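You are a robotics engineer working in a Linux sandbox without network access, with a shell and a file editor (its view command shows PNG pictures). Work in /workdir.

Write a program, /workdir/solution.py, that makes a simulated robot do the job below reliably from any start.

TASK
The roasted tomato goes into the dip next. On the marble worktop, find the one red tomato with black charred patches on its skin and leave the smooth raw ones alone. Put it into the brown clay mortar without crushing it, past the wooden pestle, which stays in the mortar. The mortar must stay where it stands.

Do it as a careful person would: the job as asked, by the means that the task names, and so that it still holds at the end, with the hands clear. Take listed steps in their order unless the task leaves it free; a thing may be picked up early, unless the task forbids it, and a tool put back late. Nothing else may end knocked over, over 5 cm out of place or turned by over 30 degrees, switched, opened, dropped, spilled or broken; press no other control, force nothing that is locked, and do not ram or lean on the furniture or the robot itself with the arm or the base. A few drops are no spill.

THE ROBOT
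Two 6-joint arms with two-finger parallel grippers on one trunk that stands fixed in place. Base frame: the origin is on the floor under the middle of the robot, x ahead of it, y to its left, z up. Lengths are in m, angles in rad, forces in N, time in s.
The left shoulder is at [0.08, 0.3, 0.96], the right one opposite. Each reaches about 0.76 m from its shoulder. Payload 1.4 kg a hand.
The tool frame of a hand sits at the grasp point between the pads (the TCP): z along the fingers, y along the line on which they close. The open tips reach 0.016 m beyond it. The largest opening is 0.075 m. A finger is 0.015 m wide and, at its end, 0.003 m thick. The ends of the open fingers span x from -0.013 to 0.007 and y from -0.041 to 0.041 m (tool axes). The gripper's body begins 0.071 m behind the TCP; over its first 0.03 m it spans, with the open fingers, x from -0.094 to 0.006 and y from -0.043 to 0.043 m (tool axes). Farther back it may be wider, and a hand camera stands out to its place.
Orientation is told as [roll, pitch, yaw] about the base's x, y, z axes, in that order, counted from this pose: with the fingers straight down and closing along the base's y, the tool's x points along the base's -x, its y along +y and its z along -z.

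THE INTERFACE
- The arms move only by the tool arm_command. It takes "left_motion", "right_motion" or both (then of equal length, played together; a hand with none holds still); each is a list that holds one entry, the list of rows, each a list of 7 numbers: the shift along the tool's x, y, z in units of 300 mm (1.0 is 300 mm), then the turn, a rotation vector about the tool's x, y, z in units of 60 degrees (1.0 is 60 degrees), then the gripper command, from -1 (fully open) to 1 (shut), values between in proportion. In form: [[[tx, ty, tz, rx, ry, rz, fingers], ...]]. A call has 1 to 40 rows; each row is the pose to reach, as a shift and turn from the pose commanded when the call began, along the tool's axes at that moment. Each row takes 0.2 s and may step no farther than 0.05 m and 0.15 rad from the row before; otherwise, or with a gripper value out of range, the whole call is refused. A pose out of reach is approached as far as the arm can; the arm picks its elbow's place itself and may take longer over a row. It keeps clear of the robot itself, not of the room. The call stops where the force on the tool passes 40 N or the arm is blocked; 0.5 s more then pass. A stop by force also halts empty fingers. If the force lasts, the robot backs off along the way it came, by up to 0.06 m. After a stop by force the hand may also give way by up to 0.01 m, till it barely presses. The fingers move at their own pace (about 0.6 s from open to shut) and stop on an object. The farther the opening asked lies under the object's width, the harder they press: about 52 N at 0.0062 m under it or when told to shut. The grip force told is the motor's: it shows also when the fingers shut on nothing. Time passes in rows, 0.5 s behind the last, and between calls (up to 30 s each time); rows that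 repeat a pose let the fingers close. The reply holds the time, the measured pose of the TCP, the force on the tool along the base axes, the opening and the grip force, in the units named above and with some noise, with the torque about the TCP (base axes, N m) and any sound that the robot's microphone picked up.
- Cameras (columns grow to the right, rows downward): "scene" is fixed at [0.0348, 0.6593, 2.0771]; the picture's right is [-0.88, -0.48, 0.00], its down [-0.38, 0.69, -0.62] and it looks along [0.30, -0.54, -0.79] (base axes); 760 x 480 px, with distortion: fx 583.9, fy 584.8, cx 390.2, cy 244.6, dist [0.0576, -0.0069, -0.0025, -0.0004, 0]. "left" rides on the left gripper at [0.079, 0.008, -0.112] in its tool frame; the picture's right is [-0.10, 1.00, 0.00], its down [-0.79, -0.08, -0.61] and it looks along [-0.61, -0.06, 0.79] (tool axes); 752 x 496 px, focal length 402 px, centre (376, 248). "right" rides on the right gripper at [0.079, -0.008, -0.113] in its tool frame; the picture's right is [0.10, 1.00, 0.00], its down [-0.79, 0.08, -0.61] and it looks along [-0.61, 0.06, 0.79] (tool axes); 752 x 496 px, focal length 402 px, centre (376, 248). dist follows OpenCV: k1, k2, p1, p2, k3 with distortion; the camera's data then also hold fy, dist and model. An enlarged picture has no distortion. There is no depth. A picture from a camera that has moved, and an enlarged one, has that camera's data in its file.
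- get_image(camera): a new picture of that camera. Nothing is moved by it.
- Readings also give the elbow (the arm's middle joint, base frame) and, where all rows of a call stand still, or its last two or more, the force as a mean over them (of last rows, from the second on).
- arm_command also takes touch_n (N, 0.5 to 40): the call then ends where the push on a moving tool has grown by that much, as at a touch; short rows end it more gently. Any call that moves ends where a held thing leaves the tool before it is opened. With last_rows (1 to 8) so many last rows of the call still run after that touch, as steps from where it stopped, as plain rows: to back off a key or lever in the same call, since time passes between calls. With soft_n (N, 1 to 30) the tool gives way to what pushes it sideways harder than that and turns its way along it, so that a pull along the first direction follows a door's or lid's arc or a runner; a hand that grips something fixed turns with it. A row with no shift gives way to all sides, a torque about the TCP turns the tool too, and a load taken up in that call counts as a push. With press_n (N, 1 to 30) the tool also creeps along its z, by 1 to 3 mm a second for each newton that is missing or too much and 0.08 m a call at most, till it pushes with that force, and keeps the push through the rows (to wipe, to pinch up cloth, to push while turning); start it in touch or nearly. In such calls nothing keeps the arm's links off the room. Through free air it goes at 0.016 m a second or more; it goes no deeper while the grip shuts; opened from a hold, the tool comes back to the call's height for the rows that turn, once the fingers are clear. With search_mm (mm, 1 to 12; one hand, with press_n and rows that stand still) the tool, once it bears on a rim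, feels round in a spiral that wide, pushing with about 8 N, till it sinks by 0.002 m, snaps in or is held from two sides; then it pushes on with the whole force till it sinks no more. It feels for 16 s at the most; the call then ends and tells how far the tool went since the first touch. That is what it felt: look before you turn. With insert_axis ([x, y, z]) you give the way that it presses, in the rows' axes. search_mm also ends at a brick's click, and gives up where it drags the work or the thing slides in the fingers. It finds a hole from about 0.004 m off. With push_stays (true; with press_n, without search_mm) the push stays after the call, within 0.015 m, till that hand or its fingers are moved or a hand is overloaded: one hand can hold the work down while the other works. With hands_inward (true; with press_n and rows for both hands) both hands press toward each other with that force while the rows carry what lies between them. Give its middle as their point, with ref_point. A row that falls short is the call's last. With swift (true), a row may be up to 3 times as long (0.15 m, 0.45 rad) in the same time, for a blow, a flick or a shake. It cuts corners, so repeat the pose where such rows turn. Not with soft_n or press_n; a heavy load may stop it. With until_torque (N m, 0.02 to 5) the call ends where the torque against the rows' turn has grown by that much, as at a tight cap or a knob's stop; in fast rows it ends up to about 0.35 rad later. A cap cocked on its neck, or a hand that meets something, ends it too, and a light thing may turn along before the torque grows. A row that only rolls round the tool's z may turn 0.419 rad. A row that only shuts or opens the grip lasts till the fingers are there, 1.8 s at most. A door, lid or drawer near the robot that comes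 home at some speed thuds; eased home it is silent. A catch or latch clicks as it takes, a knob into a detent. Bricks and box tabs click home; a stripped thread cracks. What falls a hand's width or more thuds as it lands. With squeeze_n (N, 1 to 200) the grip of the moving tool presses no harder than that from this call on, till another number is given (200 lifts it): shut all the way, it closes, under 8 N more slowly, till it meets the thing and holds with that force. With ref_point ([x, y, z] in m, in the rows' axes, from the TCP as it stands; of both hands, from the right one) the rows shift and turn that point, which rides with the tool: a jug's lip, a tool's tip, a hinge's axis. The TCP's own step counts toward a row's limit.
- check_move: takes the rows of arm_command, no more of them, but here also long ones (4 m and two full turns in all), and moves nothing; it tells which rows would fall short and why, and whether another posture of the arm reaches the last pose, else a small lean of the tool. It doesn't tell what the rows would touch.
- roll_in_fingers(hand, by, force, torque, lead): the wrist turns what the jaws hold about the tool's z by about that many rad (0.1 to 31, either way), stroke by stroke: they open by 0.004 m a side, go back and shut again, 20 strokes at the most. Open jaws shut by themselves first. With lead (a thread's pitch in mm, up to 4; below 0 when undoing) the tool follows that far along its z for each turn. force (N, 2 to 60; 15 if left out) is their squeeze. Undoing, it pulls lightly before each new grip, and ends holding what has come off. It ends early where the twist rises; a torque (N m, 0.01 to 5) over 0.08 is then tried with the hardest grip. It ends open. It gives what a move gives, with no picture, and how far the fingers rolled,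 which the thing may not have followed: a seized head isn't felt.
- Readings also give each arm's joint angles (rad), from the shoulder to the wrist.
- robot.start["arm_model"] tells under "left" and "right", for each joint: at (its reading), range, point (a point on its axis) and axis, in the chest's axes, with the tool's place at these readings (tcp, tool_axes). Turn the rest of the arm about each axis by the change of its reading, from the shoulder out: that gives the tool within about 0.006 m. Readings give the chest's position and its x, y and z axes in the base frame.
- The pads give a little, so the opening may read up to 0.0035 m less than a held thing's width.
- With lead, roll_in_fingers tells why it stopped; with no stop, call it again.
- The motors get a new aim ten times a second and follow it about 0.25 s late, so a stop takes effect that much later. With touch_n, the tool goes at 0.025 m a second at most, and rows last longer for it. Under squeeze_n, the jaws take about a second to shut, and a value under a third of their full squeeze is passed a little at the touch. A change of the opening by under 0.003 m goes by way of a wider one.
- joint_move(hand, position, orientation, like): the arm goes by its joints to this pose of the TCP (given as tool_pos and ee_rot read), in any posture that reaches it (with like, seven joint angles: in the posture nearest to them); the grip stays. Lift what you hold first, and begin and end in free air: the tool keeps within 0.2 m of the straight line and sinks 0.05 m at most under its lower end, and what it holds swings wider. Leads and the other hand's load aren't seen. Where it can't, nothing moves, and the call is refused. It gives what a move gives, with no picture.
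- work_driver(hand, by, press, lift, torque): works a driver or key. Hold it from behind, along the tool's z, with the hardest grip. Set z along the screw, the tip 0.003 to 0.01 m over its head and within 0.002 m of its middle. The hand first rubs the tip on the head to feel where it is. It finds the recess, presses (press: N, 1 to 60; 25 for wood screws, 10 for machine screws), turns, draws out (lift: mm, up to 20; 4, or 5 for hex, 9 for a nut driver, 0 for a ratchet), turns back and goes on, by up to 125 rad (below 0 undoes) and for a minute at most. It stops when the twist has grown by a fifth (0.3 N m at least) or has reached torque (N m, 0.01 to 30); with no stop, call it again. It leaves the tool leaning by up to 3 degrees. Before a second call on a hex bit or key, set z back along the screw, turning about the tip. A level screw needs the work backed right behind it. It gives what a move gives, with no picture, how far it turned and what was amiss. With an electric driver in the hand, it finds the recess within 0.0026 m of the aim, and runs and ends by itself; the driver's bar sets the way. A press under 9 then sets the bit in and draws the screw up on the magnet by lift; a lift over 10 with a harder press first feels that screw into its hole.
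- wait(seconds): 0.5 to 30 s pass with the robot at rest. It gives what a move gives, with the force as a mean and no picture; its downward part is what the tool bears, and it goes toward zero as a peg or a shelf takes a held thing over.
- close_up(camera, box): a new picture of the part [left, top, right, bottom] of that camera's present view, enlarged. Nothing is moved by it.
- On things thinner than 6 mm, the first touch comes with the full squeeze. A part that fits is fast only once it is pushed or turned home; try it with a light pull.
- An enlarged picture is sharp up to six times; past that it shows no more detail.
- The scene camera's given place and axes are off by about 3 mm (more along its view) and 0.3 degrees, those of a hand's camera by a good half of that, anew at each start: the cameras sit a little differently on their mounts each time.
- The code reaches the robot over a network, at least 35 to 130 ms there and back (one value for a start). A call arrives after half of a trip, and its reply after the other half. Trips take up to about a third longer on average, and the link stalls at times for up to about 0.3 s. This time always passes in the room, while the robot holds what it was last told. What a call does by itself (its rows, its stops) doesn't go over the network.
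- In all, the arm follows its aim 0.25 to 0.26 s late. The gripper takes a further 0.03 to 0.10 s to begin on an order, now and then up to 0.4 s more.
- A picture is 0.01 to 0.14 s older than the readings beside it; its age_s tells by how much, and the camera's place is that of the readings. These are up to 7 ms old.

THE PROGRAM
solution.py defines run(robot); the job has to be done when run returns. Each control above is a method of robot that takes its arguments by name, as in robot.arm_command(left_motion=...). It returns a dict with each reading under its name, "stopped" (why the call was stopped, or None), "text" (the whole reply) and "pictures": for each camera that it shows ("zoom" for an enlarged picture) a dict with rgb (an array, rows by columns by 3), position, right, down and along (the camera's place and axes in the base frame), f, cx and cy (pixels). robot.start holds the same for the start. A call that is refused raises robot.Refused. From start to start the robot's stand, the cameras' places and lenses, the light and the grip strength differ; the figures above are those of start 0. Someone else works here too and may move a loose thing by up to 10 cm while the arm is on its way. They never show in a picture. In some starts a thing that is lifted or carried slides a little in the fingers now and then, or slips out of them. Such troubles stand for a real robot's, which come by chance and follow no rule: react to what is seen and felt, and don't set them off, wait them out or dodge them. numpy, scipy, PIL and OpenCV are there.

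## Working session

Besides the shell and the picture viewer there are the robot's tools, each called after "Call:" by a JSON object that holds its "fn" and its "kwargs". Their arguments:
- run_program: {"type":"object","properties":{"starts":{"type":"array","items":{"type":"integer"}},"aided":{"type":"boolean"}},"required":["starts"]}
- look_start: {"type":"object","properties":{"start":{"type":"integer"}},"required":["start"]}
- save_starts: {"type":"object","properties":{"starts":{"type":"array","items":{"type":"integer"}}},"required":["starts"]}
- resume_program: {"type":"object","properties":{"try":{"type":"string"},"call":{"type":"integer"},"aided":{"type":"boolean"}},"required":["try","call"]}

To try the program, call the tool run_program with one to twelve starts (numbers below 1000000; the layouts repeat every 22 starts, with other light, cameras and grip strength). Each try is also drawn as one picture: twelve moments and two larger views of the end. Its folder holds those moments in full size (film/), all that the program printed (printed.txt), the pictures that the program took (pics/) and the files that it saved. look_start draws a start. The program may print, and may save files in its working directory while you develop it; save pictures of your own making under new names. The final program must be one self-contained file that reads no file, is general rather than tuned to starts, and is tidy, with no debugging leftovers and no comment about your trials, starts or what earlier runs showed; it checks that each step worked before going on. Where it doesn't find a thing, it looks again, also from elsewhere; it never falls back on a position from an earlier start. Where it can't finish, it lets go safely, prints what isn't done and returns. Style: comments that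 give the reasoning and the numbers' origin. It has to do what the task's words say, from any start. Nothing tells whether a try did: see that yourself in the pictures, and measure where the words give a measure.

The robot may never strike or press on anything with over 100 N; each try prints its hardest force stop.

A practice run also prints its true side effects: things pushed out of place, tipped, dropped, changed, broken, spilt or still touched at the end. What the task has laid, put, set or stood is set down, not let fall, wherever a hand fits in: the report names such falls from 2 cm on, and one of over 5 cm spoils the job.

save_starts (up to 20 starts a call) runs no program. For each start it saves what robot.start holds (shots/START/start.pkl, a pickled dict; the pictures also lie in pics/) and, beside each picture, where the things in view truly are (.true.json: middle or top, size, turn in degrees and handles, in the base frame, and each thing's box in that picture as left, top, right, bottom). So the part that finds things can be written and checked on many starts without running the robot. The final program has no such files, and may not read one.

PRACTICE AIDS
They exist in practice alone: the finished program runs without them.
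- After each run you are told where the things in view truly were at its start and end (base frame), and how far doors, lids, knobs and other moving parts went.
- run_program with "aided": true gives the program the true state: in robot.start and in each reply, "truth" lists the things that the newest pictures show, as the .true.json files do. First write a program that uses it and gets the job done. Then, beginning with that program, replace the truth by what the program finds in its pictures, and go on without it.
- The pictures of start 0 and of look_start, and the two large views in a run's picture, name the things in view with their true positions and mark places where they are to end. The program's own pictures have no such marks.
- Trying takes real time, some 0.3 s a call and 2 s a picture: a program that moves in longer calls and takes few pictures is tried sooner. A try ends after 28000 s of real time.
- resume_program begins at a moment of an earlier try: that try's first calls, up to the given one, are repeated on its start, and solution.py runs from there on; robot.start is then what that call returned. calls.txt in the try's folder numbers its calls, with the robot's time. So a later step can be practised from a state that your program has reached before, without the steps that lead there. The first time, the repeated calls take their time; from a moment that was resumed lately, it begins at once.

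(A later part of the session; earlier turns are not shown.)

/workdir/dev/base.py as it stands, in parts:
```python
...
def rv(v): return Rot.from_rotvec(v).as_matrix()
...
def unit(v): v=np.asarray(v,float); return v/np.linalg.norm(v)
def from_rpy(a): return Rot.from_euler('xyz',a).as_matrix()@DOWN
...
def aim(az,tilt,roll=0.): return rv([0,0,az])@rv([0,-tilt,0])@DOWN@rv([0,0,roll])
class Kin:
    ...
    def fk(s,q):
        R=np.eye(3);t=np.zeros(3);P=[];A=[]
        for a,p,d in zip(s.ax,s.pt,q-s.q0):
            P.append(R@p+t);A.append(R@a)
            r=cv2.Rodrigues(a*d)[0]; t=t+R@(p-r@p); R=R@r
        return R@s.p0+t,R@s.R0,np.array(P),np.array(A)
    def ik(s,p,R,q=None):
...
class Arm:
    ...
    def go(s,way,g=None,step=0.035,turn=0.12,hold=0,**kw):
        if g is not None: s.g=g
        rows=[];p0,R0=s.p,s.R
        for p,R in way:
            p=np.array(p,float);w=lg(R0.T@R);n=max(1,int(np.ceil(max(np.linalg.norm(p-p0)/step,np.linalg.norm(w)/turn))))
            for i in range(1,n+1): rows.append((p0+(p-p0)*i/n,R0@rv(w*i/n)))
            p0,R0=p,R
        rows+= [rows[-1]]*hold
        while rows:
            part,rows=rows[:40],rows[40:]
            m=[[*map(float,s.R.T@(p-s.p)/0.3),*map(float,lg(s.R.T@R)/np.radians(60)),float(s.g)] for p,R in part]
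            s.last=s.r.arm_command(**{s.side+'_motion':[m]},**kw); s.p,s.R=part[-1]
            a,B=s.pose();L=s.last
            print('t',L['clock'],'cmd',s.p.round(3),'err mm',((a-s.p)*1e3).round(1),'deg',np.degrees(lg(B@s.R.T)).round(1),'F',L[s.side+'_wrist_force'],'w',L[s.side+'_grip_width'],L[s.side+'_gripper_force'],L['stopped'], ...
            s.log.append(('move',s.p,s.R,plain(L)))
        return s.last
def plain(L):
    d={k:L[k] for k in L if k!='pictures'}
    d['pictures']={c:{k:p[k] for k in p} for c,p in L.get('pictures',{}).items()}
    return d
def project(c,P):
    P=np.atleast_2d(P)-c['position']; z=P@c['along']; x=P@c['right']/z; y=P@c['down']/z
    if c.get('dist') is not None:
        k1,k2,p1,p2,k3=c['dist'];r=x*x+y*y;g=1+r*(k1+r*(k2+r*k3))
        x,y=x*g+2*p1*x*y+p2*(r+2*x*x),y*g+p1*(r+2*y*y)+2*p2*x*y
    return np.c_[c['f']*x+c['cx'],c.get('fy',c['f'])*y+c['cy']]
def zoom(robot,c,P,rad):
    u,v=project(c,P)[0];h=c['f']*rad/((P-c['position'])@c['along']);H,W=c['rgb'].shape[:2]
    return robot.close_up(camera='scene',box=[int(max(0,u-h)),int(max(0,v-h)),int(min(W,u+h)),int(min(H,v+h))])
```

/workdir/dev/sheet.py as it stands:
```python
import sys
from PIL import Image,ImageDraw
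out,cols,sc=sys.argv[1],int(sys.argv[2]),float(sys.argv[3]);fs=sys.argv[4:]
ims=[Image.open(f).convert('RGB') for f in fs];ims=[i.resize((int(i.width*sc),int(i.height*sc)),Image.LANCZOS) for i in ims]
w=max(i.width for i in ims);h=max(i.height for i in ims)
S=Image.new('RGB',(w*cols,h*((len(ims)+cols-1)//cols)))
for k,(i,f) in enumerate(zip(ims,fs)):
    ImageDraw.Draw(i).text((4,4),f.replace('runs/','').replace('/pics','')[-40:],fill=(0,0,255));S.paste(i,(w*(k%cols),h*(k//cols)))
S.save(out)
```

View /workdir/view/a.png

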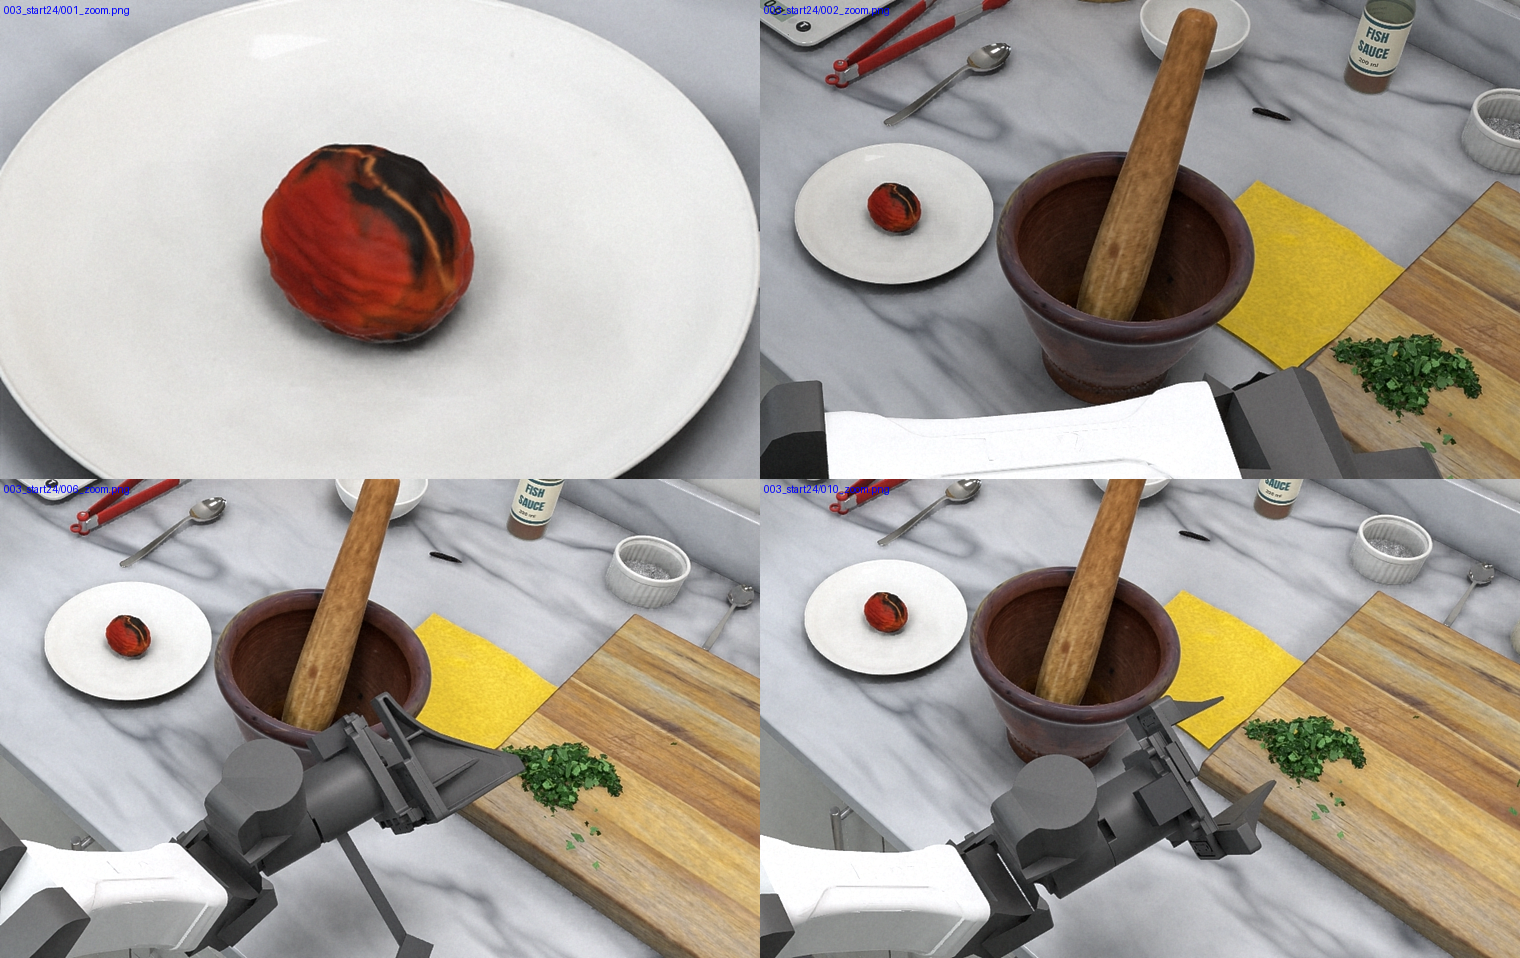

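```bash
cd /workdir; python3 - <<'E'
s=open('dev/base.py').read()
s=s.replace("""            s.log.append(('move',s.p,s.R,plain(L)))
        return s.last
""","""            s.log.append(('move',s.p,s.R,plain(L)))
            if L['stopped'] or 'out of reach' in L['text']:
                print(L['text'][-600:]); raise Halt()
        return s.last
    def q(s): return np.array(s.last[s.side+'_joint angles'])[s.kin.use]
    def swing(s,p,R,**kw):
        q0=s.kin.ik(s.p,s.R,s.q());q0=s.q() if q0 is None else q0
        q1=s.kin.ik(np.array(p,float),R)
        if q1 is None: print('no ik',p); raise Halt()
        n=int(np.abs(q1-q0).max()/0.06)+1
        return s.go([s.kin.fk(q0+(q1-q0)*i/n)[:2] for i in range(1,n+1)],step=0.048,turn=0.14,**kw)
class Halt(Exception): pass
""")
open('dev/base.py','w').write(s)
E
cat > dev/e1.py <<'E'
def run(robot):
    log=[]
    try: job(robot,log)
    except Halt: pass
    pickle.dump(log,open('log.pkl','wb'))
def job(robot,log):
    A=Arm(robot,'right',log);c=robot.start['pictures']['scene']
    T={o['name']:o for o in robot.start['truth']}
    tom=np.array(T['roasted tomato']['centre']);mor=np.array(T['clay mortar']['centre'])
    def keep(n,r): log.append((n,A.p,A.R,plain(r))); return r
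    A.swing([0.3,-0.45,1.2],aim(-0.5,1.1))
    P=np.array([0.45,-0.42,1.25])
    v=unit(P-[0.08,-0.02,0]-c['position']);z=unit(np.array([1,-0.5,0.3]));z=unit(z-v*(z@v));y=v;x=np.cross(y,z)
    R=np.c_[x,y,z]
    for roll in (0,-45,-90,-135,-175):
        RR=R@rv([0,0,-np.radians(roll)])
        A.swing(P,RR,hold=1)
        keep('g%d'%roll,zoom(robot,c,P+RR@[-0.0,0,-0.09],0.125))
        if roll==-90:
            A.go([(P,RR)],g=-0.35,hold=2)
            keep('gc',zoom(robot,c,P+RR@[-0.0,0,-0.09],0.125))
            A.go([(P,RR)],g=-1,hold=2)
    A.swing([0.36,-0.35,1.2],aim(-0.2,1.1))
    for p,R in [([0.33,-0.25,1.15],aim(0.2,0.9)),(mor+[-0.07,-0.02,0.19],aim(0.25,0.9)),(mor+[-0.045,-0.015,0.12],aim(0.25,0.7)),([0.36,-0.2,1.15],aim(0.3,0.9)),([0.36,-0.03,1.12],aim(0.7,0.9)),(tom+[-0.03,-0.03,0.1],aim(0.68,0.75))]:
        A.swing(p,R,hold=1);print(A.last['right_joint angles'])
        keep('h',robot.get_image(camera='right'))
    keep('s',robot.get_image(camera='scene'))
E
cat dev/base.py dev/e1.py > solution.py
```

```text
(no output)
```

Call:
{"fn": "run_program", "kwargs": {"starts": [24], "aided": true}}

```text
start 24: the program ran to its end; ended at 50 s after 28 calls; force stops 0; side effects: none; picture: runs/004_start24/film.png
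truly, at the start (base frame, m): roasted tomato middle [0.5, 0.059, 0.925], turned -90.0 degrees; clay mortar middle [0.52, -0.2, 0.981], turned -90.0 degrees; side plate middle [0.5, 0.06, 0.91], turned -90.0 degrees; kitchen scale tare button middle [0.634, 0.36, 0.919], slid to -0.0 (shut 0.0, open 0.002); top drawer middle [0.547, -0.4, 0.779], slid to 0.0 (shut 0.0, open 0.475); tongs middle [0.736, 0.285, 0.915], turned 2.0 degrees; wooden pestle middle [0.579, -0.173, 1.058], turned -168.0 degrees; kitchen scale middle [0.72, 0.415, 0.909], turned -90.0 degrees
truly, at the end (base frame, m): roasted tomato middle [0.5, 0.059, 0.925], turned -90.0 degrees; clay mortar middle [0.52, -0.2, 0.981], turned -90.0 degrees; side plate middle [0.5, 0.06, 0.91], turned -90.0 degrees; wooden pestle middle [0.579, -0.173, 1.058], turned -168.0 degrees; spoon middle [0.69, 0.175, 0.909], turned -2.0 degrees; tongs middle [0.736, 0.285, 0.915], turned 2.0 degrees; yellow cloth middle [0.717, -0.248, 0.903], its own corners [[0.624, -0.155, 0.903], [0.618, -0.332, 0.903], [0.805, -0.338, 0.906], [0.81, -0.162, 0.903]], 100% lying open; kitchen scale middle [0.72, 0.415, 0.909], turned -90.0 degrees
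truly, parts that move: kitchen scale tare button slides from 0 (shut) to 2 (open) mm: -0 at the start, -0 to -0 on the way, -0 at the end; top drawer slides from 0 (shut) to 475 (open) mm: 0 at the start, 0 to 0 on the way, 0 at the end
t 2.8 cmd [ 0.3  -0.45  1.2 ] err mm [-0.5 -4.  -1.1] deg [-0.1  0.8 -0.1] F [-0.6, 1.2, -0.9] w 0.0751 0.1 None []
t 10.3 cmd [ 0.45 -0.42  1.25] err mm [-0.6 -1.1  4.5] deg [ 0.3 -0.5  0.4] F [0.2, -0.7, 2.3] w 0.0751 0.0 None []
t 14.0 cmd [ 0.45 -0.42  1.25] err mm [1.3 0.7 0.8] deg [-0.2  0.  -0.2] F [1.8, 1.6, 0.1] w 0.0751 0.1 None []
t 17.9 cmd [ 0.45 -0.42  1.25] err mm [ 1.6 -1.4  2.3] deg [-0.1 -0.1 -0.4] F [3.3, -0.2, 1.5] w 0.0751 0.0 None []
t 19.4 cmd [ 0.45 -0.42  1.25] err mm [ 1.1 -1.1  2.6] deg [-0.2 -0.2 -0.2] F [3.3, 0.6, 1.4] w 0.051 0.0 None []
t 21.0 cmd [ 0.45 -0.42  1.25] err mm [ 1.6 -0.8  1.5] deg [-0.1 -0.  -0.2] F [1.8, -0.3, 0.0] w 0.0751 0.0 None []
t 24.6 cmd [ 0.45 -0.42  1.25] err mm [-1.8  0.4  4.2] deg [-0.2 -0.1 -0.5] F [0.1, 0.9, 1.4] w 0.0751 0.1 None []
t 27.9 cmd [ 0.45 -0.42  1.25] err mm [-0.9 -0.   3.5] deg [-0.3  0.1 -0.3] F [0.0, 0.9, 2.5] w 0.0751 0.1 None []
t 35.4 cmd [ 0.36 -0.35  1.2 ] err mm [ 2.2 -2.3 -3.4] deg [ 0.3  0.2 -0.7] F [-0.8, 0.1, -6.1] w 0.0751 0.0 None []
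t 37.4 cmd [ 0.33 -0.25  1.15] err mm [ 1.3 -1.   4.9] deg [ 0.2 -0.6 -0.4] F [0.2, -0.4, 0.9] w 0.0751 0.0 None []
[0.169, -0.457, 0.0, 1.679, 1.011, 1.552, -0.014]
t 40.0 cmd [ 0.45  -0.22   1.171] err mm [-1.3 -3.6 -1.9] deg [ 0.2  0.6 -0.4] F [-2.8, 0.0, -3.2] w 0.0751 0.0 None []
[0.175, 0.005, 0.0, 1.264, 0.984, 1.517, -0.038]
t 41.5 cmd [ 0.475 -0.215  1.101] err mm [ 0.9 -0.9 -0.4] deg [ 0.3 -0.2 -0.2] F [-1.0, -1.2, -1.3] w 0.0751 0.1 None []
[0.188, 0.182, 0.0, 1.255, 1.002, 1.532, -0.04]
t 44.2 cmd [ 0.36 -0.2   1.15] err mm [ 0.  -0.3 -0.7] deg [-0.3  0.4  0.2] F [1.5, -0.8, 3.3] w 0.0751 0.1 None []
[0.33, -0.319, 0.0, 1.618, 0.953, 1.593, 0.014]
t 46.7 cmd [ 0.36 -0.03  1.12] err mm [ 1.  -1.7  0.2] deg [-0.3  0.3 -0.2] F [-3.2, -5.0, -5.6] w 0.0751 0.0 None []
[0.74, -0.058, 0.0, 1.538, 0.768, 1.604, 0.026]
t 49.7 cmd [0.47  0.029 1.025] err mm [-1.2 -0.9  3. ] deg [ 0.2 -0.1 -0.4] F [-4.4, -2.7, -2.1] w 0.0751 0.1 None []
[0.677, 0.482, 0.0, 1.173, 0.731, 1.574, 0.005]
```

```bash
cd /workdir/dev; python3 - <<'E'
from base import *
L=pickle.load(open('../runs/004_start24/log.pkl','rb'))
ims=[]
for n,p,R,r in L:
    if n=='move': pm,Rm=np.array(r['right_tool_pos']),from_rpy(r['right_ee_rot'])
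    if n in('g0','g-90','gc','g-175','g-45','g-135'):
        c=r['pictures']['zoom'];im=(255*(c['rgb'][:,:,::-1]/255.)**0.7).astype(np.uint8).copy()
        def pt(v,col): 
            u=project(c,pm+Rm@np.array(v))[0];cv2.circle(im,(int(u[0]),int(u[1])),3,col,-1)
        w=0.0375 if n!='gc' else 0.0255
        pt([0,0,0],(0,0,255));pt([0,w,0.016],(0,255,0));pt([0,-w,0.016],(0,255,0));pt([0.079,-0.008,-0.113],(255,0,255))
        for x in(-0.094,0.006):
            for y in(-0.043,0.043):
                for z in (-0.071,-0.101): pt([x,y,z],(255,255,0))
        pt([-0.044,0,-0.131],(0,255,255));pt([-0.044,0,-0.166],(0,255,255));pt([-0.044,0,-0.24],(0,255,255))
        ims.append(im)
cv2.imwrite('../view/a.png',np.vstack([np.hstack(ims[i:i+2]) for i in (0,2,4)]))
E
cd ..; python3 dev/sheet.py view/b.png 2 1 $(ls runs/004_start24/pics/0[0-9][0-9]_right.png | tail -5 | sed 3d)
```

```text
(no output)
```

View /workdir/view/a.png

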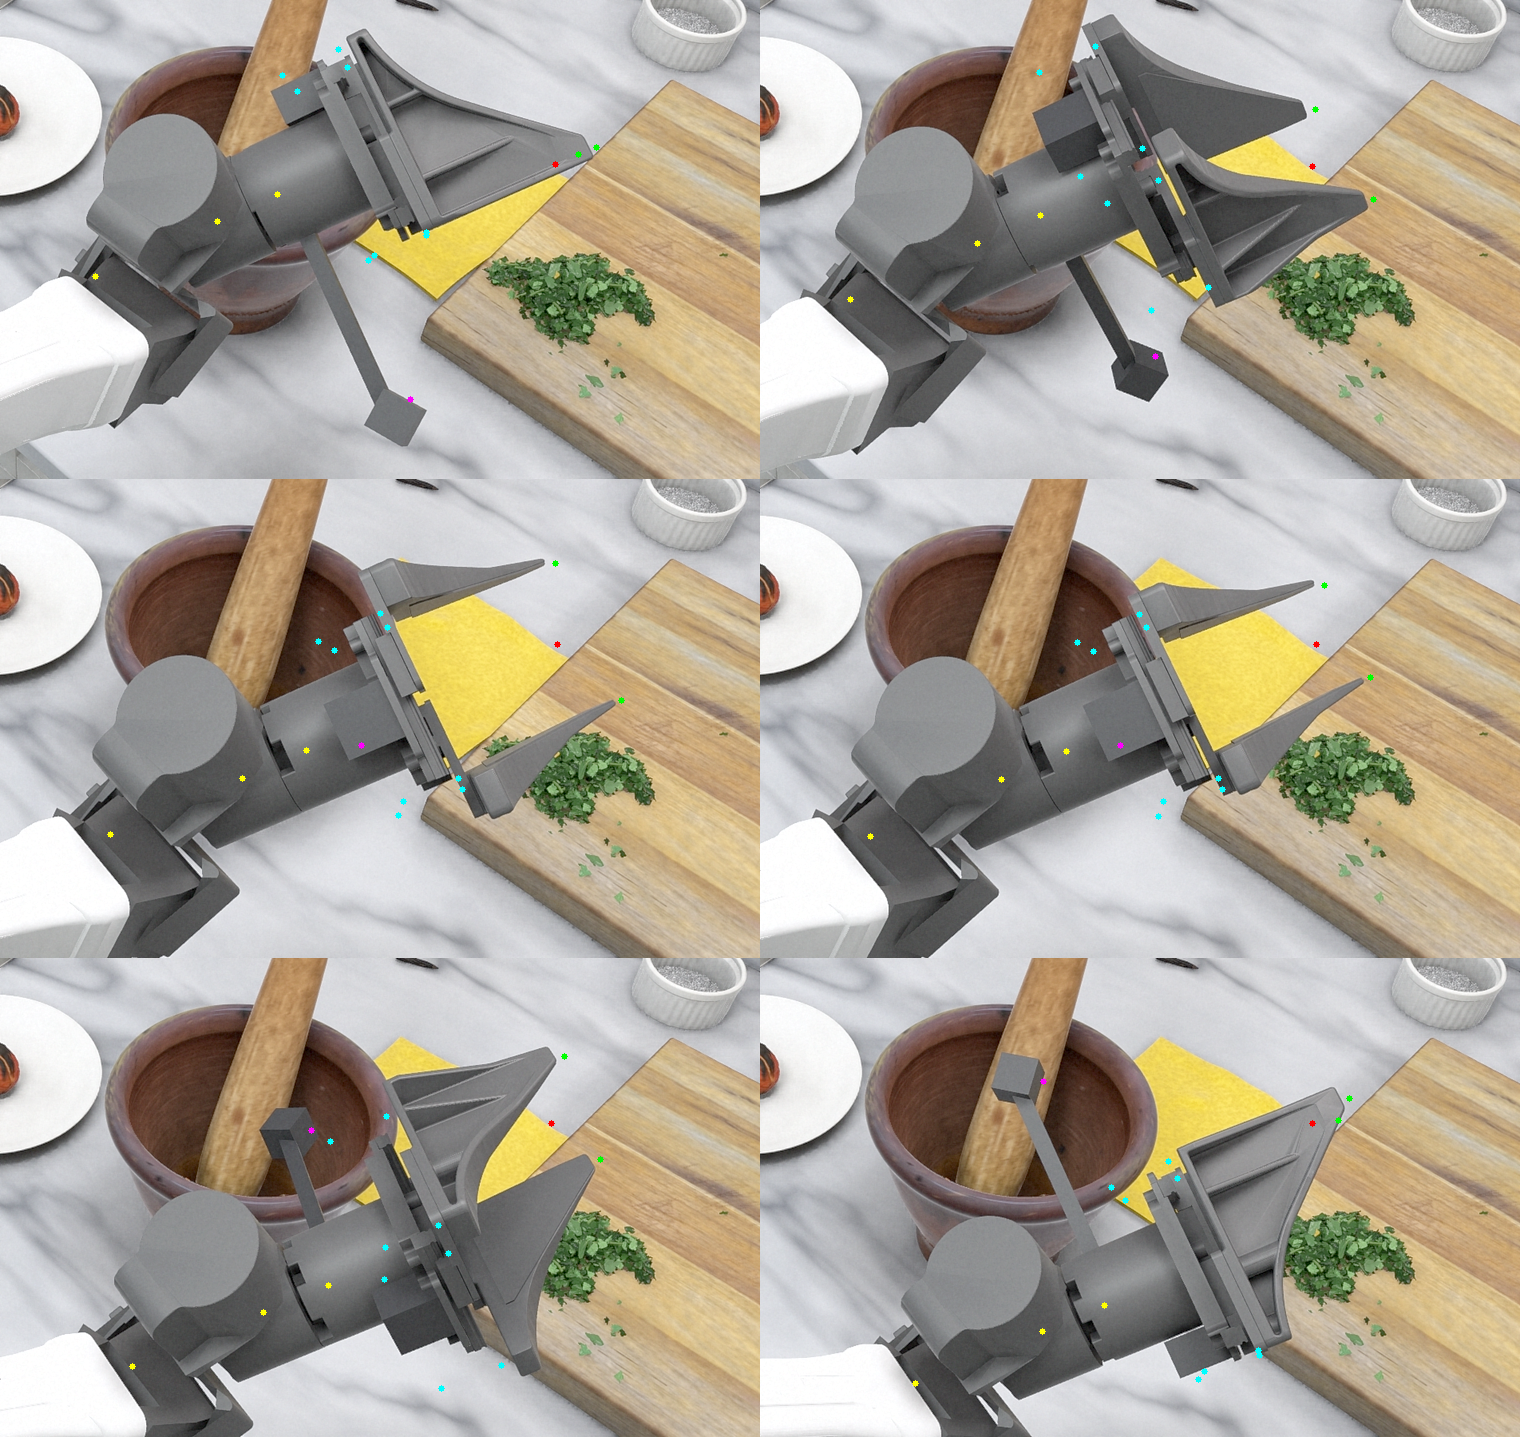

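View /workdir/view/b.png

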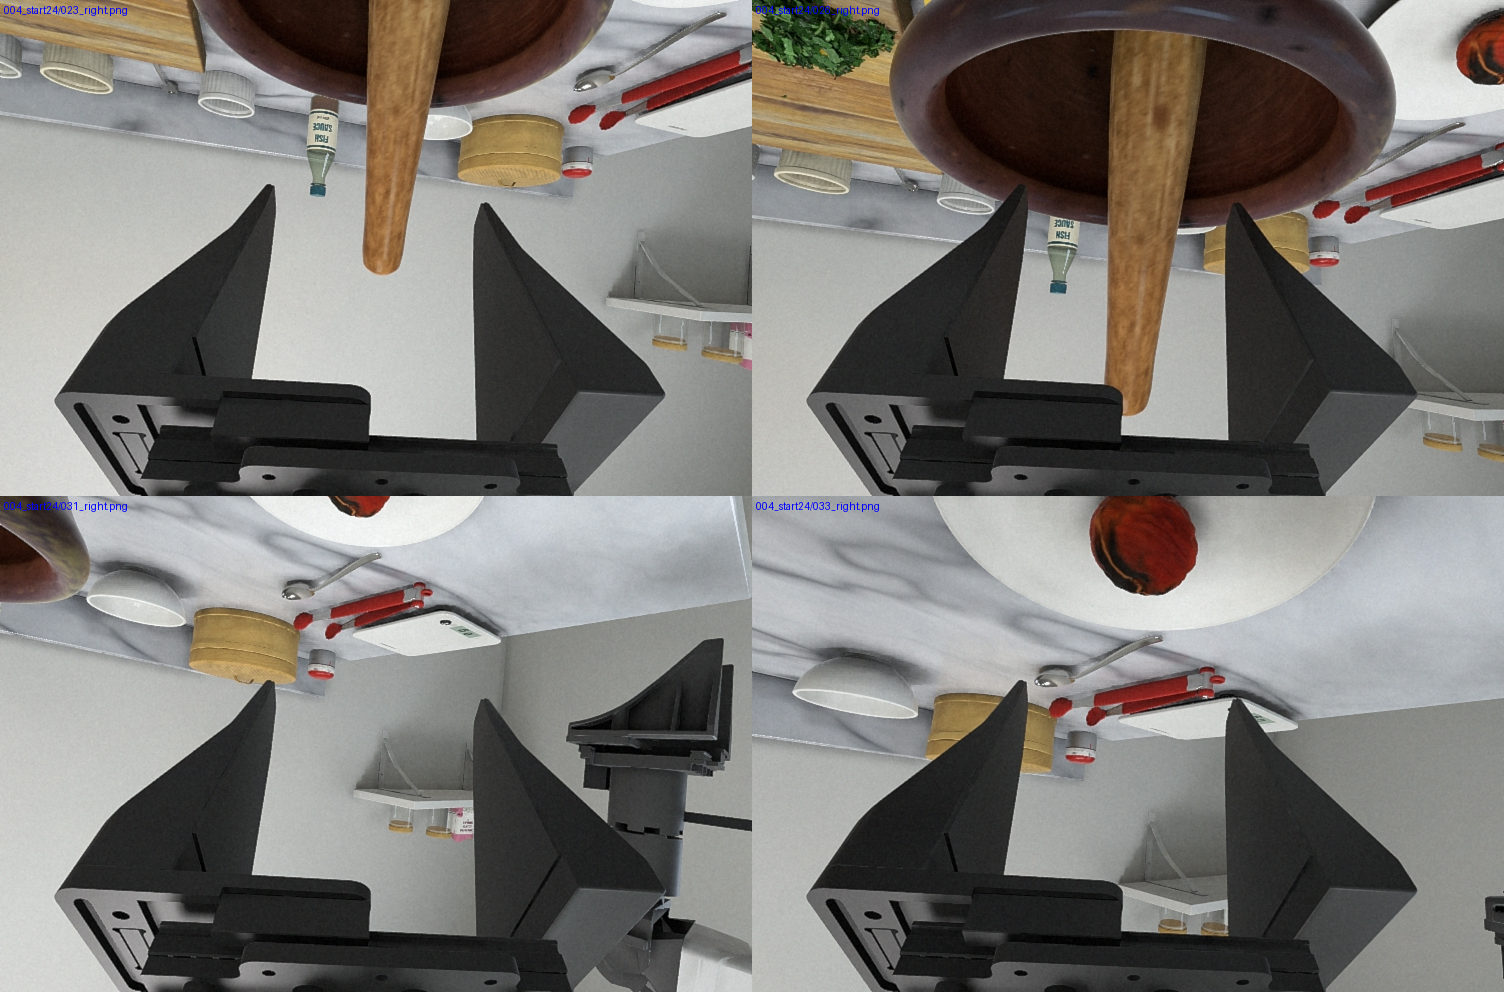

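```bash
cd /workdir/dev; python3 - <<'E'
from base import *
np.set_printoptions(suppress=True,precision=3)
L=pickle.load(open('../runs/004_start24/log.pkl','rb'))
V={}
for n,p,R,r in L:
    if n=='move': pm,Rm=np.array(r['right_tool_pos']),from_rpy(r['right_ee_rot'])
    elif n[0]=='g': V[n]=(pm,Rm,r['pictures']['zoom'])
def bp(n,u,v,ax,val):
    p,R,c=V[n];d=c['along']+c['right']*(u-c['cx'])/c['f']+c['down']*(v-c['cy'])/c['f']
    o=R.T@(c['position']-p);d=R.T@d;return o+d*(val-o[ax])/d[ax]
for nm,u,v,y in [('tip',591,156,-.04),('tip2',585,136,-.04),('c',500,110,-.045),('c',430,88,-.05),('c',400,68,-.055),('b',364,30,-.06),('b',348,38,-.06),('b+',428,230,-.06),('b+',445,224,-.06),('cam',385,388,-.02),('cam',426,411,-.02),('cam',405,446,-.02),('cam',364,422,-.02),('stick',308,240,0),('stick',380,395,-.008),('box',272,93,-.015),('rail',318,62,-.04),('rail',404,241,-.04),('cyl',232,155,0),('cyl',275,247,0),('mot',140,118,-0.02),('mot',88,210,-0.02),('mot',190,292,0)]:
    print(nm,bp('g0',u,v,1,y))
for n,ox,pts in (('g-90',0,[('tip',544,562,0),('o',450,567,0),('o',394,559,0),('o',372,568,0),('o',363,571,-.09),('i',415,610,0),('tip',615,703,0),('o',538,773,0),('o',511,808,0),('o',490,818,0),('i',492,760,0),('rail',345,630,0),('rail',425,789,0),('cam',325,706,.085),('cam',350,760,.085)]),('gc',760,[('tip',1313,583,0),('o',1162,583,0),('tip',1363,681,0),('o',1258,783,0)])):
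  for nm,u,v,x in pts: print(n,nm,bp(n,u-ox,v-479,0,x))
# mortar overlay
L=pickle.load(open('../runs/003_start24/log.pkl','rb'))
c=L[1][3]['pictures']['zoom']
def over(c,m,S=2):
    im=cv2.resize((255*(c['rgb'][:,:,::-1]/255.)**0.6).astype(np.uint8),None,fx=S,fy=S,interpolation=cv2.INTER_CUBIC)
    a=np.linspace(0,6.283,90)
    def dots(P,col):
        for u in (project(c,P)+.5)*S-.5: cv2.circle(im,(int(round(u[0])),int(round(u[1]))),1,col,-1)
    for r,z,col in [(0.106,1.052,(0,255,0)),(0.085,1.052,(0,255,255)),(0.089,1.01,(255,255,0)),(0.075,0.97,(255,255,0)),(0.06,0.93,(255,255,0)),(0.06,0.9,(255,0,255))]:
        dots(np.c_[m[0]+r*np.cos(a),m[1]+r*np.sin(a),z+0*a],col)
    ax=np.array([0.909*0.469,0.416*0.469,0.883]);pc=np.array([m[0]+.059,m[1]+.027,1.058]);s=unit(np.cross(ax,pc-c['position']))
    t=np.linspace(-.15,.15,31)
    for k in(-1,0,1): dots(pc+t[:,None]*ax+k*np.interp(t,[-.15,-.1,.15],[.027,.027,.016])[:,None]*s,(255,0,0))
    return im
im=over(c,[0.52,-0.2])[:,400:1100]
c2=V['g-175'][2]
cv2.imwrite('../view/a.png',np.hstack([im,over(c2,[0.52,-0.2])[:,150:850]]))
E
```

```text
tip [ 0.003 -0.04   0.012]
tip2 [-0.007 -0.04   0.014]
c [-0.034 -0.045 -0.016]
c [-0.057 -0.05  -0.04 ]
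c [-0.071 -0.055 -0.049]
b [-0.095 -0.06  -0.056]
b [-0.094 -0.06  -0.065]
b+ [ 0.004 -0.06  -0.069]
b+ [ 0.005 -0.06  -0.061]
cam [ 0.068 -0.02  -0.121]
cam [ 0.086 -0.02  -0.108]
cam [ 0.098 -0.02  -0.124]
cam [ 0.08  -0.02  -0.138]
stick [-0.015  0.    -0.127]
stick [ 0.071 -0.008 -0.126]
box [-0.092 -0.015 -0.111]
rail [-0.093 -0.04  -0.082]
rail [ 0.004 -0.04  -0.082]
cyl [-0.073  0.    -0.144]
cyl [-0.019  0.    -0.144]
mot [-0.109 -0.02  -0.178]
mot [-0.077 -0.02  -0.224]
mot [-0.016  0.    -0.195]
g-90 tip [0.    0.041 0.012]
g-90 o [ 0.     0.058 -0.03 ]
g-90 o [ 0.     0.074 -0.054]
g-90 o [ 0.     0.074 -0.066]
g-90 o [-0.09   0.064 -0.07 ]
g-90 i [ 0.     0.045 -0.055]
g-90 tip [ 0.    -0.037  0.013]
g-90 o [ 0.    -0.055 -0.035]
g-90 o [ 0.    -0.066 -0.054]
g-90 o [ 0.    -0.067 -0.065]
g-90 i [ 0.    -0.04  -0.052]
g-90 rail [ 0.     0.05  -0.091]
g-90 rail [ 0.    -0.041 -0.088]
g-90 cam [ 0.085  0.021 -0.123]
g-90 cam [ 0.085 -0.013 -0.123]
gc tip [0.    0.029 0.012]
gc o [ 0.     0.06  -0.055]
gc tip [ 0.    -0.026  0.012]
gc o [ 0.    -0.052 -0.054]
```

View /workdir/view/a.png

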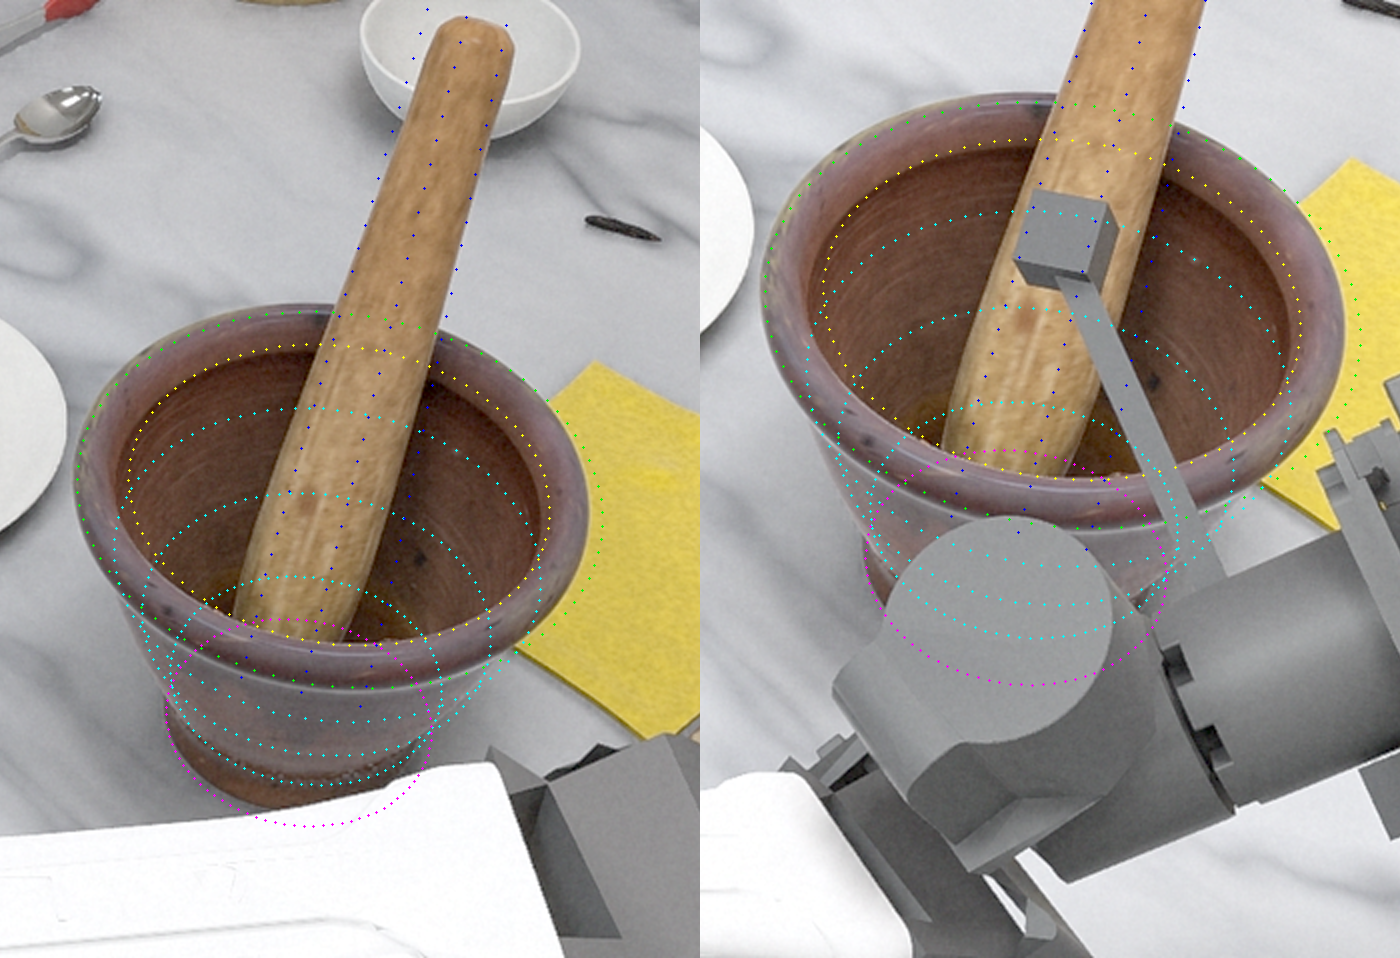

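```bash
cd /workdir/dev; python3 - <<'E'
from base import *
import json,itertools
np.set_printoptions(suppress=True,precision=1,linewidth=150)
def corners(o):
    S=np.array(list(itertools.product([-.5,.5],repeat=3)))*o['size']
    return np.array(o['centre'])+S@rv([0,0,np.radians(o['yaw'])]).T
for s in (1,4):
    c=pickle.load(open(f'../shots/{s}/start.pkl','rb'))['pictures']['scene']
    for o in json.load(open(f'../shots/{s}/pics/000_scene.true.json'))['things']:
        if o.get('tilt')==0:
            u=project(c,corners(o));print(o['name'],o['box'],np.r_[u.min(0),u.max(0)]-o['box'])
L=pickle.load(open('../runs/004_start24/log.pkl','rb'))
for n,p,R,r in L:
    if n=='h':
        c=r['pictures']['right'];print(p*1000)
        for o in r['truth']:
            if o.get('tilt')==0:
                u=project(c,corners(o));print('  ',o['name'],{k:o[k] for k in o if k not in('name','centre','size','yaw','tilt','foot_top_z')},np.r_[u.min(0),u.max(0)])
E
```

```text
roasted tomato [376, 188, 397, 211] [-2.6 -7.2  5.1  4.2]
clay mortar [391, 207, 499, 314] [-16.1 -15.1  21.6  35. ]
side plate [344, 168, 430, 235] [-10.5 -10.2  13.8  14.6]
kitchen scale [367, 54, 463, 112] [-0.4 -2.9  3.8  4.7]
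tongs [389, 91, 483, 137] [ 0.9 -4.   9.  -0.8]
roasted tomato [366, 176, 393, 202] [ -8.  -11.7   3.8   4.2]
clay mortar [447, 161, 576, 284] [-31.7 -24.4  21.6  43.9]
side plate [329, 148, 430, 234] [-22.7 -17.4  17.1  19.6]
kitchen scale [257, 6, 369, 92] [-6.9 -5.6  1.2  4.3]
[ 329.9 -250.  1150. ]
   roasted tomato {} [618.3 -24.5 718.   56.6]
   clay mortar {} [ 242.6 -274.9  608.8  167.8]
   side plate {} [ 513.4 -134.2  893.    75.2]
   tongs {'handles': [[0.704, 0.269, 0.915]]} [569.9  74.7 739.  148.6]
   kitchen scale {} [613.7  86.4 830.4 150.8]
[ 450. -220. 1171.]
   roasted tomato {} [ 700.2 -162.8  845.3  -24.3]
   clay mortar {} [   74.7 -1065.    784.8   128.4]
   side plate {} [ 548.9 -438.3 1127.3   20.3]
   tongs {'handles': [[0.704, 0.269, 0.915]]} [583.5  25.8 803.8 130.7]
   kitchen scale {} [633.4  44.2 892.8 134.6]
[ 475. -215. 1101.]
   roasted tomato {} [687.  -20.3 834.4  96.8]
   clay mortar {} [ -51.3 -706.3  818.4  244.6]
   side plate {} [ 537.8 -236.5 1098.6  131.4]
   tongs {'handles': [[0.704, 0.269, 0.915]]} [576.7 134.6 795.2 225. ]
   kitchen scale {} [626.1 150.1 883.5 227.7]
[ 360. -200. 1150.]
   roasted tomato {} [558.1 -31.1 654.4  56.9]
   clay mortar {} [  79.8 -432.6  546.3  166.2]
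   side plate {} [ 453.  -160.   815.9   78.7]
   tongs {'handles': [[0.704, 0.269, 0.915]]} [513.6  81.9 670.8 153.8]
   kitchen scale {} [555.1  95.6 749.7 158.8]
[ 360.  -30. 1120.]
   roasted tomato {} [302.3 -85.2 405.8  34.4]
   clay mortar {} [ -695.4  -462.1  9882.5 10961.6]
   side plate {} [ 172.9 -311.2  544.4   64.6]
   tongs {'handles': [[0.704, 0.269, 0.915]]} [308.1  79.1 444.6 143.9]
   kitchen scale {} [350.5  98.7 510.2 157.4]
[ 470.   29. 1025.]
   roasted tomato {} [309.8 -61.7 467.6 116. ]
   clay mortar {} [-5018.8 -1453.9  1159.2   980. ]
   side plate {} [ 116.7 -692.8  686.2  149.2]
   spoon {'handles': [[0.664, 0.176, 0.908]]} [276.5 125.  426.6 194.2]
   tongs {'handles': [[0.704, 0.269, 0.915]]} [315.5 162.1 486.5 229.4]
   kitchen scale {} [365.4 182.3 557.5 239.7]
```

```bash
cd /workdir/dev; cat > model.py <<'E'
def hand_points(w):
    P=[]
    Z=[0.016,0.0,-0.016,-0.033,-0.045,-0.054,-0.070]
    X=[-0.008,-0.021,-0.036,-0.052,-0.069,-0.095,-0.095]
    T=[0.003,0.005,0.008,0.015,0.021,0.024,0.024]
    for z,x0,t in zip(Z,X,T):
        for x in np.linspace(x0,0.006,int((0.006-x0)/0.015)+2):
            for s in(-1,1): P+=[(x,s*(w/2+t),z),(x,s*w/2,z)]
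    for z in(-0.068,-0.09):
        for y in np.linspace(-.043,.043,7): P+=[(-0.095,y,z),(0.006,y,z),(-0.045,y,z)]
    for y in(-.017,0,.017): P.append((-0.094,y,-0.112))
    for a in np.linspace(0,6.28,12,endpoint=False):
        P.append((-0.044+.03*np.cos(a),.03*np.sin(a),-0.14))
        for z in(-0.165,-0.21):P.append((-0.044+.068*np.cos(a),.068*np.sin(a),z))
    for x in np.linspace(-0.015,0.07,9): P+=[(x,-.012,-0.120),(x,.004,-0.120)]
    for x,z in[(.068,-.12),(.087,-.106),(.099,-.124),(.08,-.138)]: P+=[(x,-.021,z),(x,.005,z)]
    return np.array(P)
PROF=np.array([[0,.91],[.04,.915],[.06,.95],[.067,.97],[.08,1.01],[.093,1.045]])
def d_mortar(P,m):
    r=np.hypot(P[:,0]-m[0],P[:,1]-m[1]);Q=np.c_[r,P[:,2]]
    d=np.hypot(r-0.095,P[:,2]-1.052)-0.0105
    for a,b in zip(PROF[:-1],PROF[1:]):
        t=np.clip((Q-a)@(b-a)/((b-a)@(b-a)),0,1);d=np.minimum(d,np.linalg.norm(Q-a-t[:,None]*(b-a),axis=1)-0.005)
    return d
PAX=np.array([.469*.978,.469*.208,.883])
def d_pestle(P,m):
    c=np.array([m[0]+.059,m[1]+.027,1.058]);t=np.clip((P-c)@PAX,-.123,.135)
    return np.linalg.norm(P-c-t[:,None]*PAX,axis=1)-np.interp(t,[-.1,.15],[.027,.015])
E
cat > opt1.py <<'E'
from base import *
exec(open('model.py').read())
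from scipy.optimize import minimize
np.set_printoptions(suppress=True,precision=3,linewidth=150)
K=Kin(pickle.load(open('../shots/24/start.pkl','rb')),'right')
def reach(p,R):
    w=p+R@[-0.044,0,-0.1665]; h=unit(np.r_[w[:2]-K.pt[0,:2],0]);n=np.cross([0,0,1],h)
    z=R[:,2];z=unit(z-n*(z@n));j4=w-0.074*z
    return np.linalg.norm(j4-np.r_[K.pt[0,:2]+0.02*h[:2],0.96])
for m in ([.57,-.2],[.52,-.2],[.52,-.25]):
  for w in(0.056,0.064):
    H=hand_points(w)
    for z in (0.975,0.985,0.995,1.005):
        def pose(v): 
            R=aim(v[2],v[3],v[4]);t=np.array([m[0]+v[0]*.1,m[1]+v[1]*.1,z]);return t,t-R@[0,0,0.005],R
        def cons(v):
            t,p,R=pose(v);P=p+H@R.T
            return np.r_[d_mortar(P,m)-v[5]*.1,d_pestle(P,m)-v[5]*.1,d_mortar(t[None],m)-.024,d_pestle(t[None],m)-.024,0.505-reach(p,R)]*10
        out=[]
        for roll in(-1.5,-.6,0,.6,1.5):
            r=minimize(lambda v:-v[5],[-.3,-.2,0.1,.3,roll,0],constraints={'type':'ineq','fun':cons},method='SLSQP',bounds=[(-.6,.6)]*2+[(-2,2),(0,1),(-3,3),(-1,1)])
            if r.success and K.ik(*pose(r.x)[1:]) is not None: out.append(r.x)
        v=max(out,key=lambda v:v[5]);t,p,R=pose(v)
        print(m,w,z,'clear %.1f'%(v[5]*100),v[:2]*100,np.degrees(v[2:5]).round(),'reach %.3f'%reach(p,R),K.ik(p,R))
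E
python3 opt1.py
```

```text
[0.57, -0.2] 0.056 0.975 clear -3.8 [-16.261 -29.998] [ 1. 21. -9.] reach 0.505 [ 0.16   0.826  0.658  1.295  1.622 -0.016]
[0.57, -0.2] 0.056 0.985 clear 8.8 [-17.57  -26.521] [  5.  21. -30.] reach 0.505 [ 0.197  0.807  0.659  1.312  1.61  -0.414]
[0.57, -0.2] 0.056 0.995 clear 9.9 [-10.78  -29.536] [  3.  23. -35.] reach 0.505 [ 0.2    0.791  0.658  1.29   1.629 -0.479]
[0.57, -0.2] 0.056 1.005 clear 13.6 [-13.473 -11.557] [26. 26. -6.] reach 0.505 [ 0.165  0.767  0.658  1.277  1.444 -0.368]
[0.57, -0.2] 0.064 0.975 clear -2.8 [-33.586 -14.928] [ 7. 22.  4.] reach 0.487 [0.174 0.678 0.92  1.157 1.59  0.11 ]
[0.57, -0.2] 0.064 0.985 clear 7.6 [-14.553 -24.942] [ 10.  21. -27.] reach 0.505 [ 0.192  0.807  0.658  1.303  1.577 -0.462]
[0.57, -0.2] 0.064 0.995 clear 8.5 [ -7.786 -28.055] [  8.  24. -34.] reach 0.505 [ 0.194  0.792  0.658  1.281  1.595 -0.53 ]
[0.57, -0.2] 0.064 1.005 clear 11.5 [-14.072 -10.89 ] [15. 26. -9.] reach 0.505 [ 0.186  0.767  0.658  1.272  1.538 -0.229]
[0.52, -0.2] 0.056 0.975 clear -3.8 [-17.906 -29.202] [ 3. 19. -6.] reach 0.468 [ 0.174  0.554  1.112  1.14   1.609 -0.002]
[0.52, -0.2] 0.056 0.985 clear 9.7 [-20.993 -23.576] [  5.  17. -25.] reach 0.477 [ 0.218  0.586  1.02   1.236  1.609 -0.314]
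[0.52, -0.2] 0.056 0.995 clear 13.9 [-21.628 -10.108] [26. 18.  0.] reach 0.485 [ 0.195  0.611  0.934  1.293  1.491 -0.241]
[0.52, -0.2] 0.056 1.005 clear 17.6 [-20.739  -0.98 ] [41. 20. 18.] reach 0.492 [ 0.172  0.641  0.85   1.344  1.389 -0.202]
[0.52, -0.2] 0.064 0.975 clear -2.8 [-33.586 -14.928] [ 7. 22.  4.] reach 0.446 [0.195 0.436 1.297 1.023 1.598 0.129]
[0.52, -0.2] 0.064 0.985 clear -3.9 [-20.743 -33.831] [  6.  27. -20.] reach 0.437 [ 0.191  0.381  1.363  0.925  1.608 -0.282]
[0.52, -0.2] 0.064 0.995 clear 11.9 [-20.31  -11.727] [25. 17. -3.] reach 0.489 [ 0.2    0.636  0.893  1.324  1.504 -0.282]
[0.52, -0.2] 0.064 1.005 clear 15.4 [-15.187  -9.578] [23. 19. -4.] reach 0.493 [ 0.201  0.645  0.841  1.339  1.506 -0.264]
[0.52, -0.25] 0.056 0.975 clear -3.8 [-17.906 -29.202] [ 3. 19. -6.] reach 0.463 [ 0.058  0.525  1.157  1.121  1.571 -0.111]
[0.52, -0.25] 0.056 0.985 clear 9.7 [-20.993 -23.576] [  5.  17. -25.] reach 0.471 [ 0.103  0.544  1.086  1.21   1.575 -0.423]
[0.52, -0.25] 0.056 0.995 clear 13.9 [-21.628 -10.108] [26. 18.  0.] reach 0.481 [ 0.081  0.578  0.987  1.284  1.458 -0.35 ]
[0.52, -0.25] 0.056 1.005 clear 17.6 [-20.739  -0.98 ] [41. 20. 18.] reach 0.489 [ 0.059  0.617  0.889  1.353  1.356 -0.313]
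[0.52, -0.25] 0.064 0.975 clear -2.8 [-33.586 -14.928] [ 7. 22.  4.] reach 0.440 [0.073 0.407 1.338 1.01  1.552 0.017]
[0.52, -0.25] 0.064 0.985 clear -3.9 [-20.743 -33.831] [  6.  27. -20.] reach 0.432 [ 0.068  0.354  1.399  0.914  1.551 -0.392]
[0.52, -0.25] 0.064 0.995 clear 11.9 [-20.31  -11.727] [25. 17. -3.] reach 0.484 [ 0.086  0.599  0.952  1.311  1.472 -0.391]
[0.52, -0.25] 0.064 1.005 clear 15.4 [-15.187  -9.578] [23. 19. -4.] reach 0.488 [ 0.088  0.605  0.904  1.324  1.471 -0.372]
```

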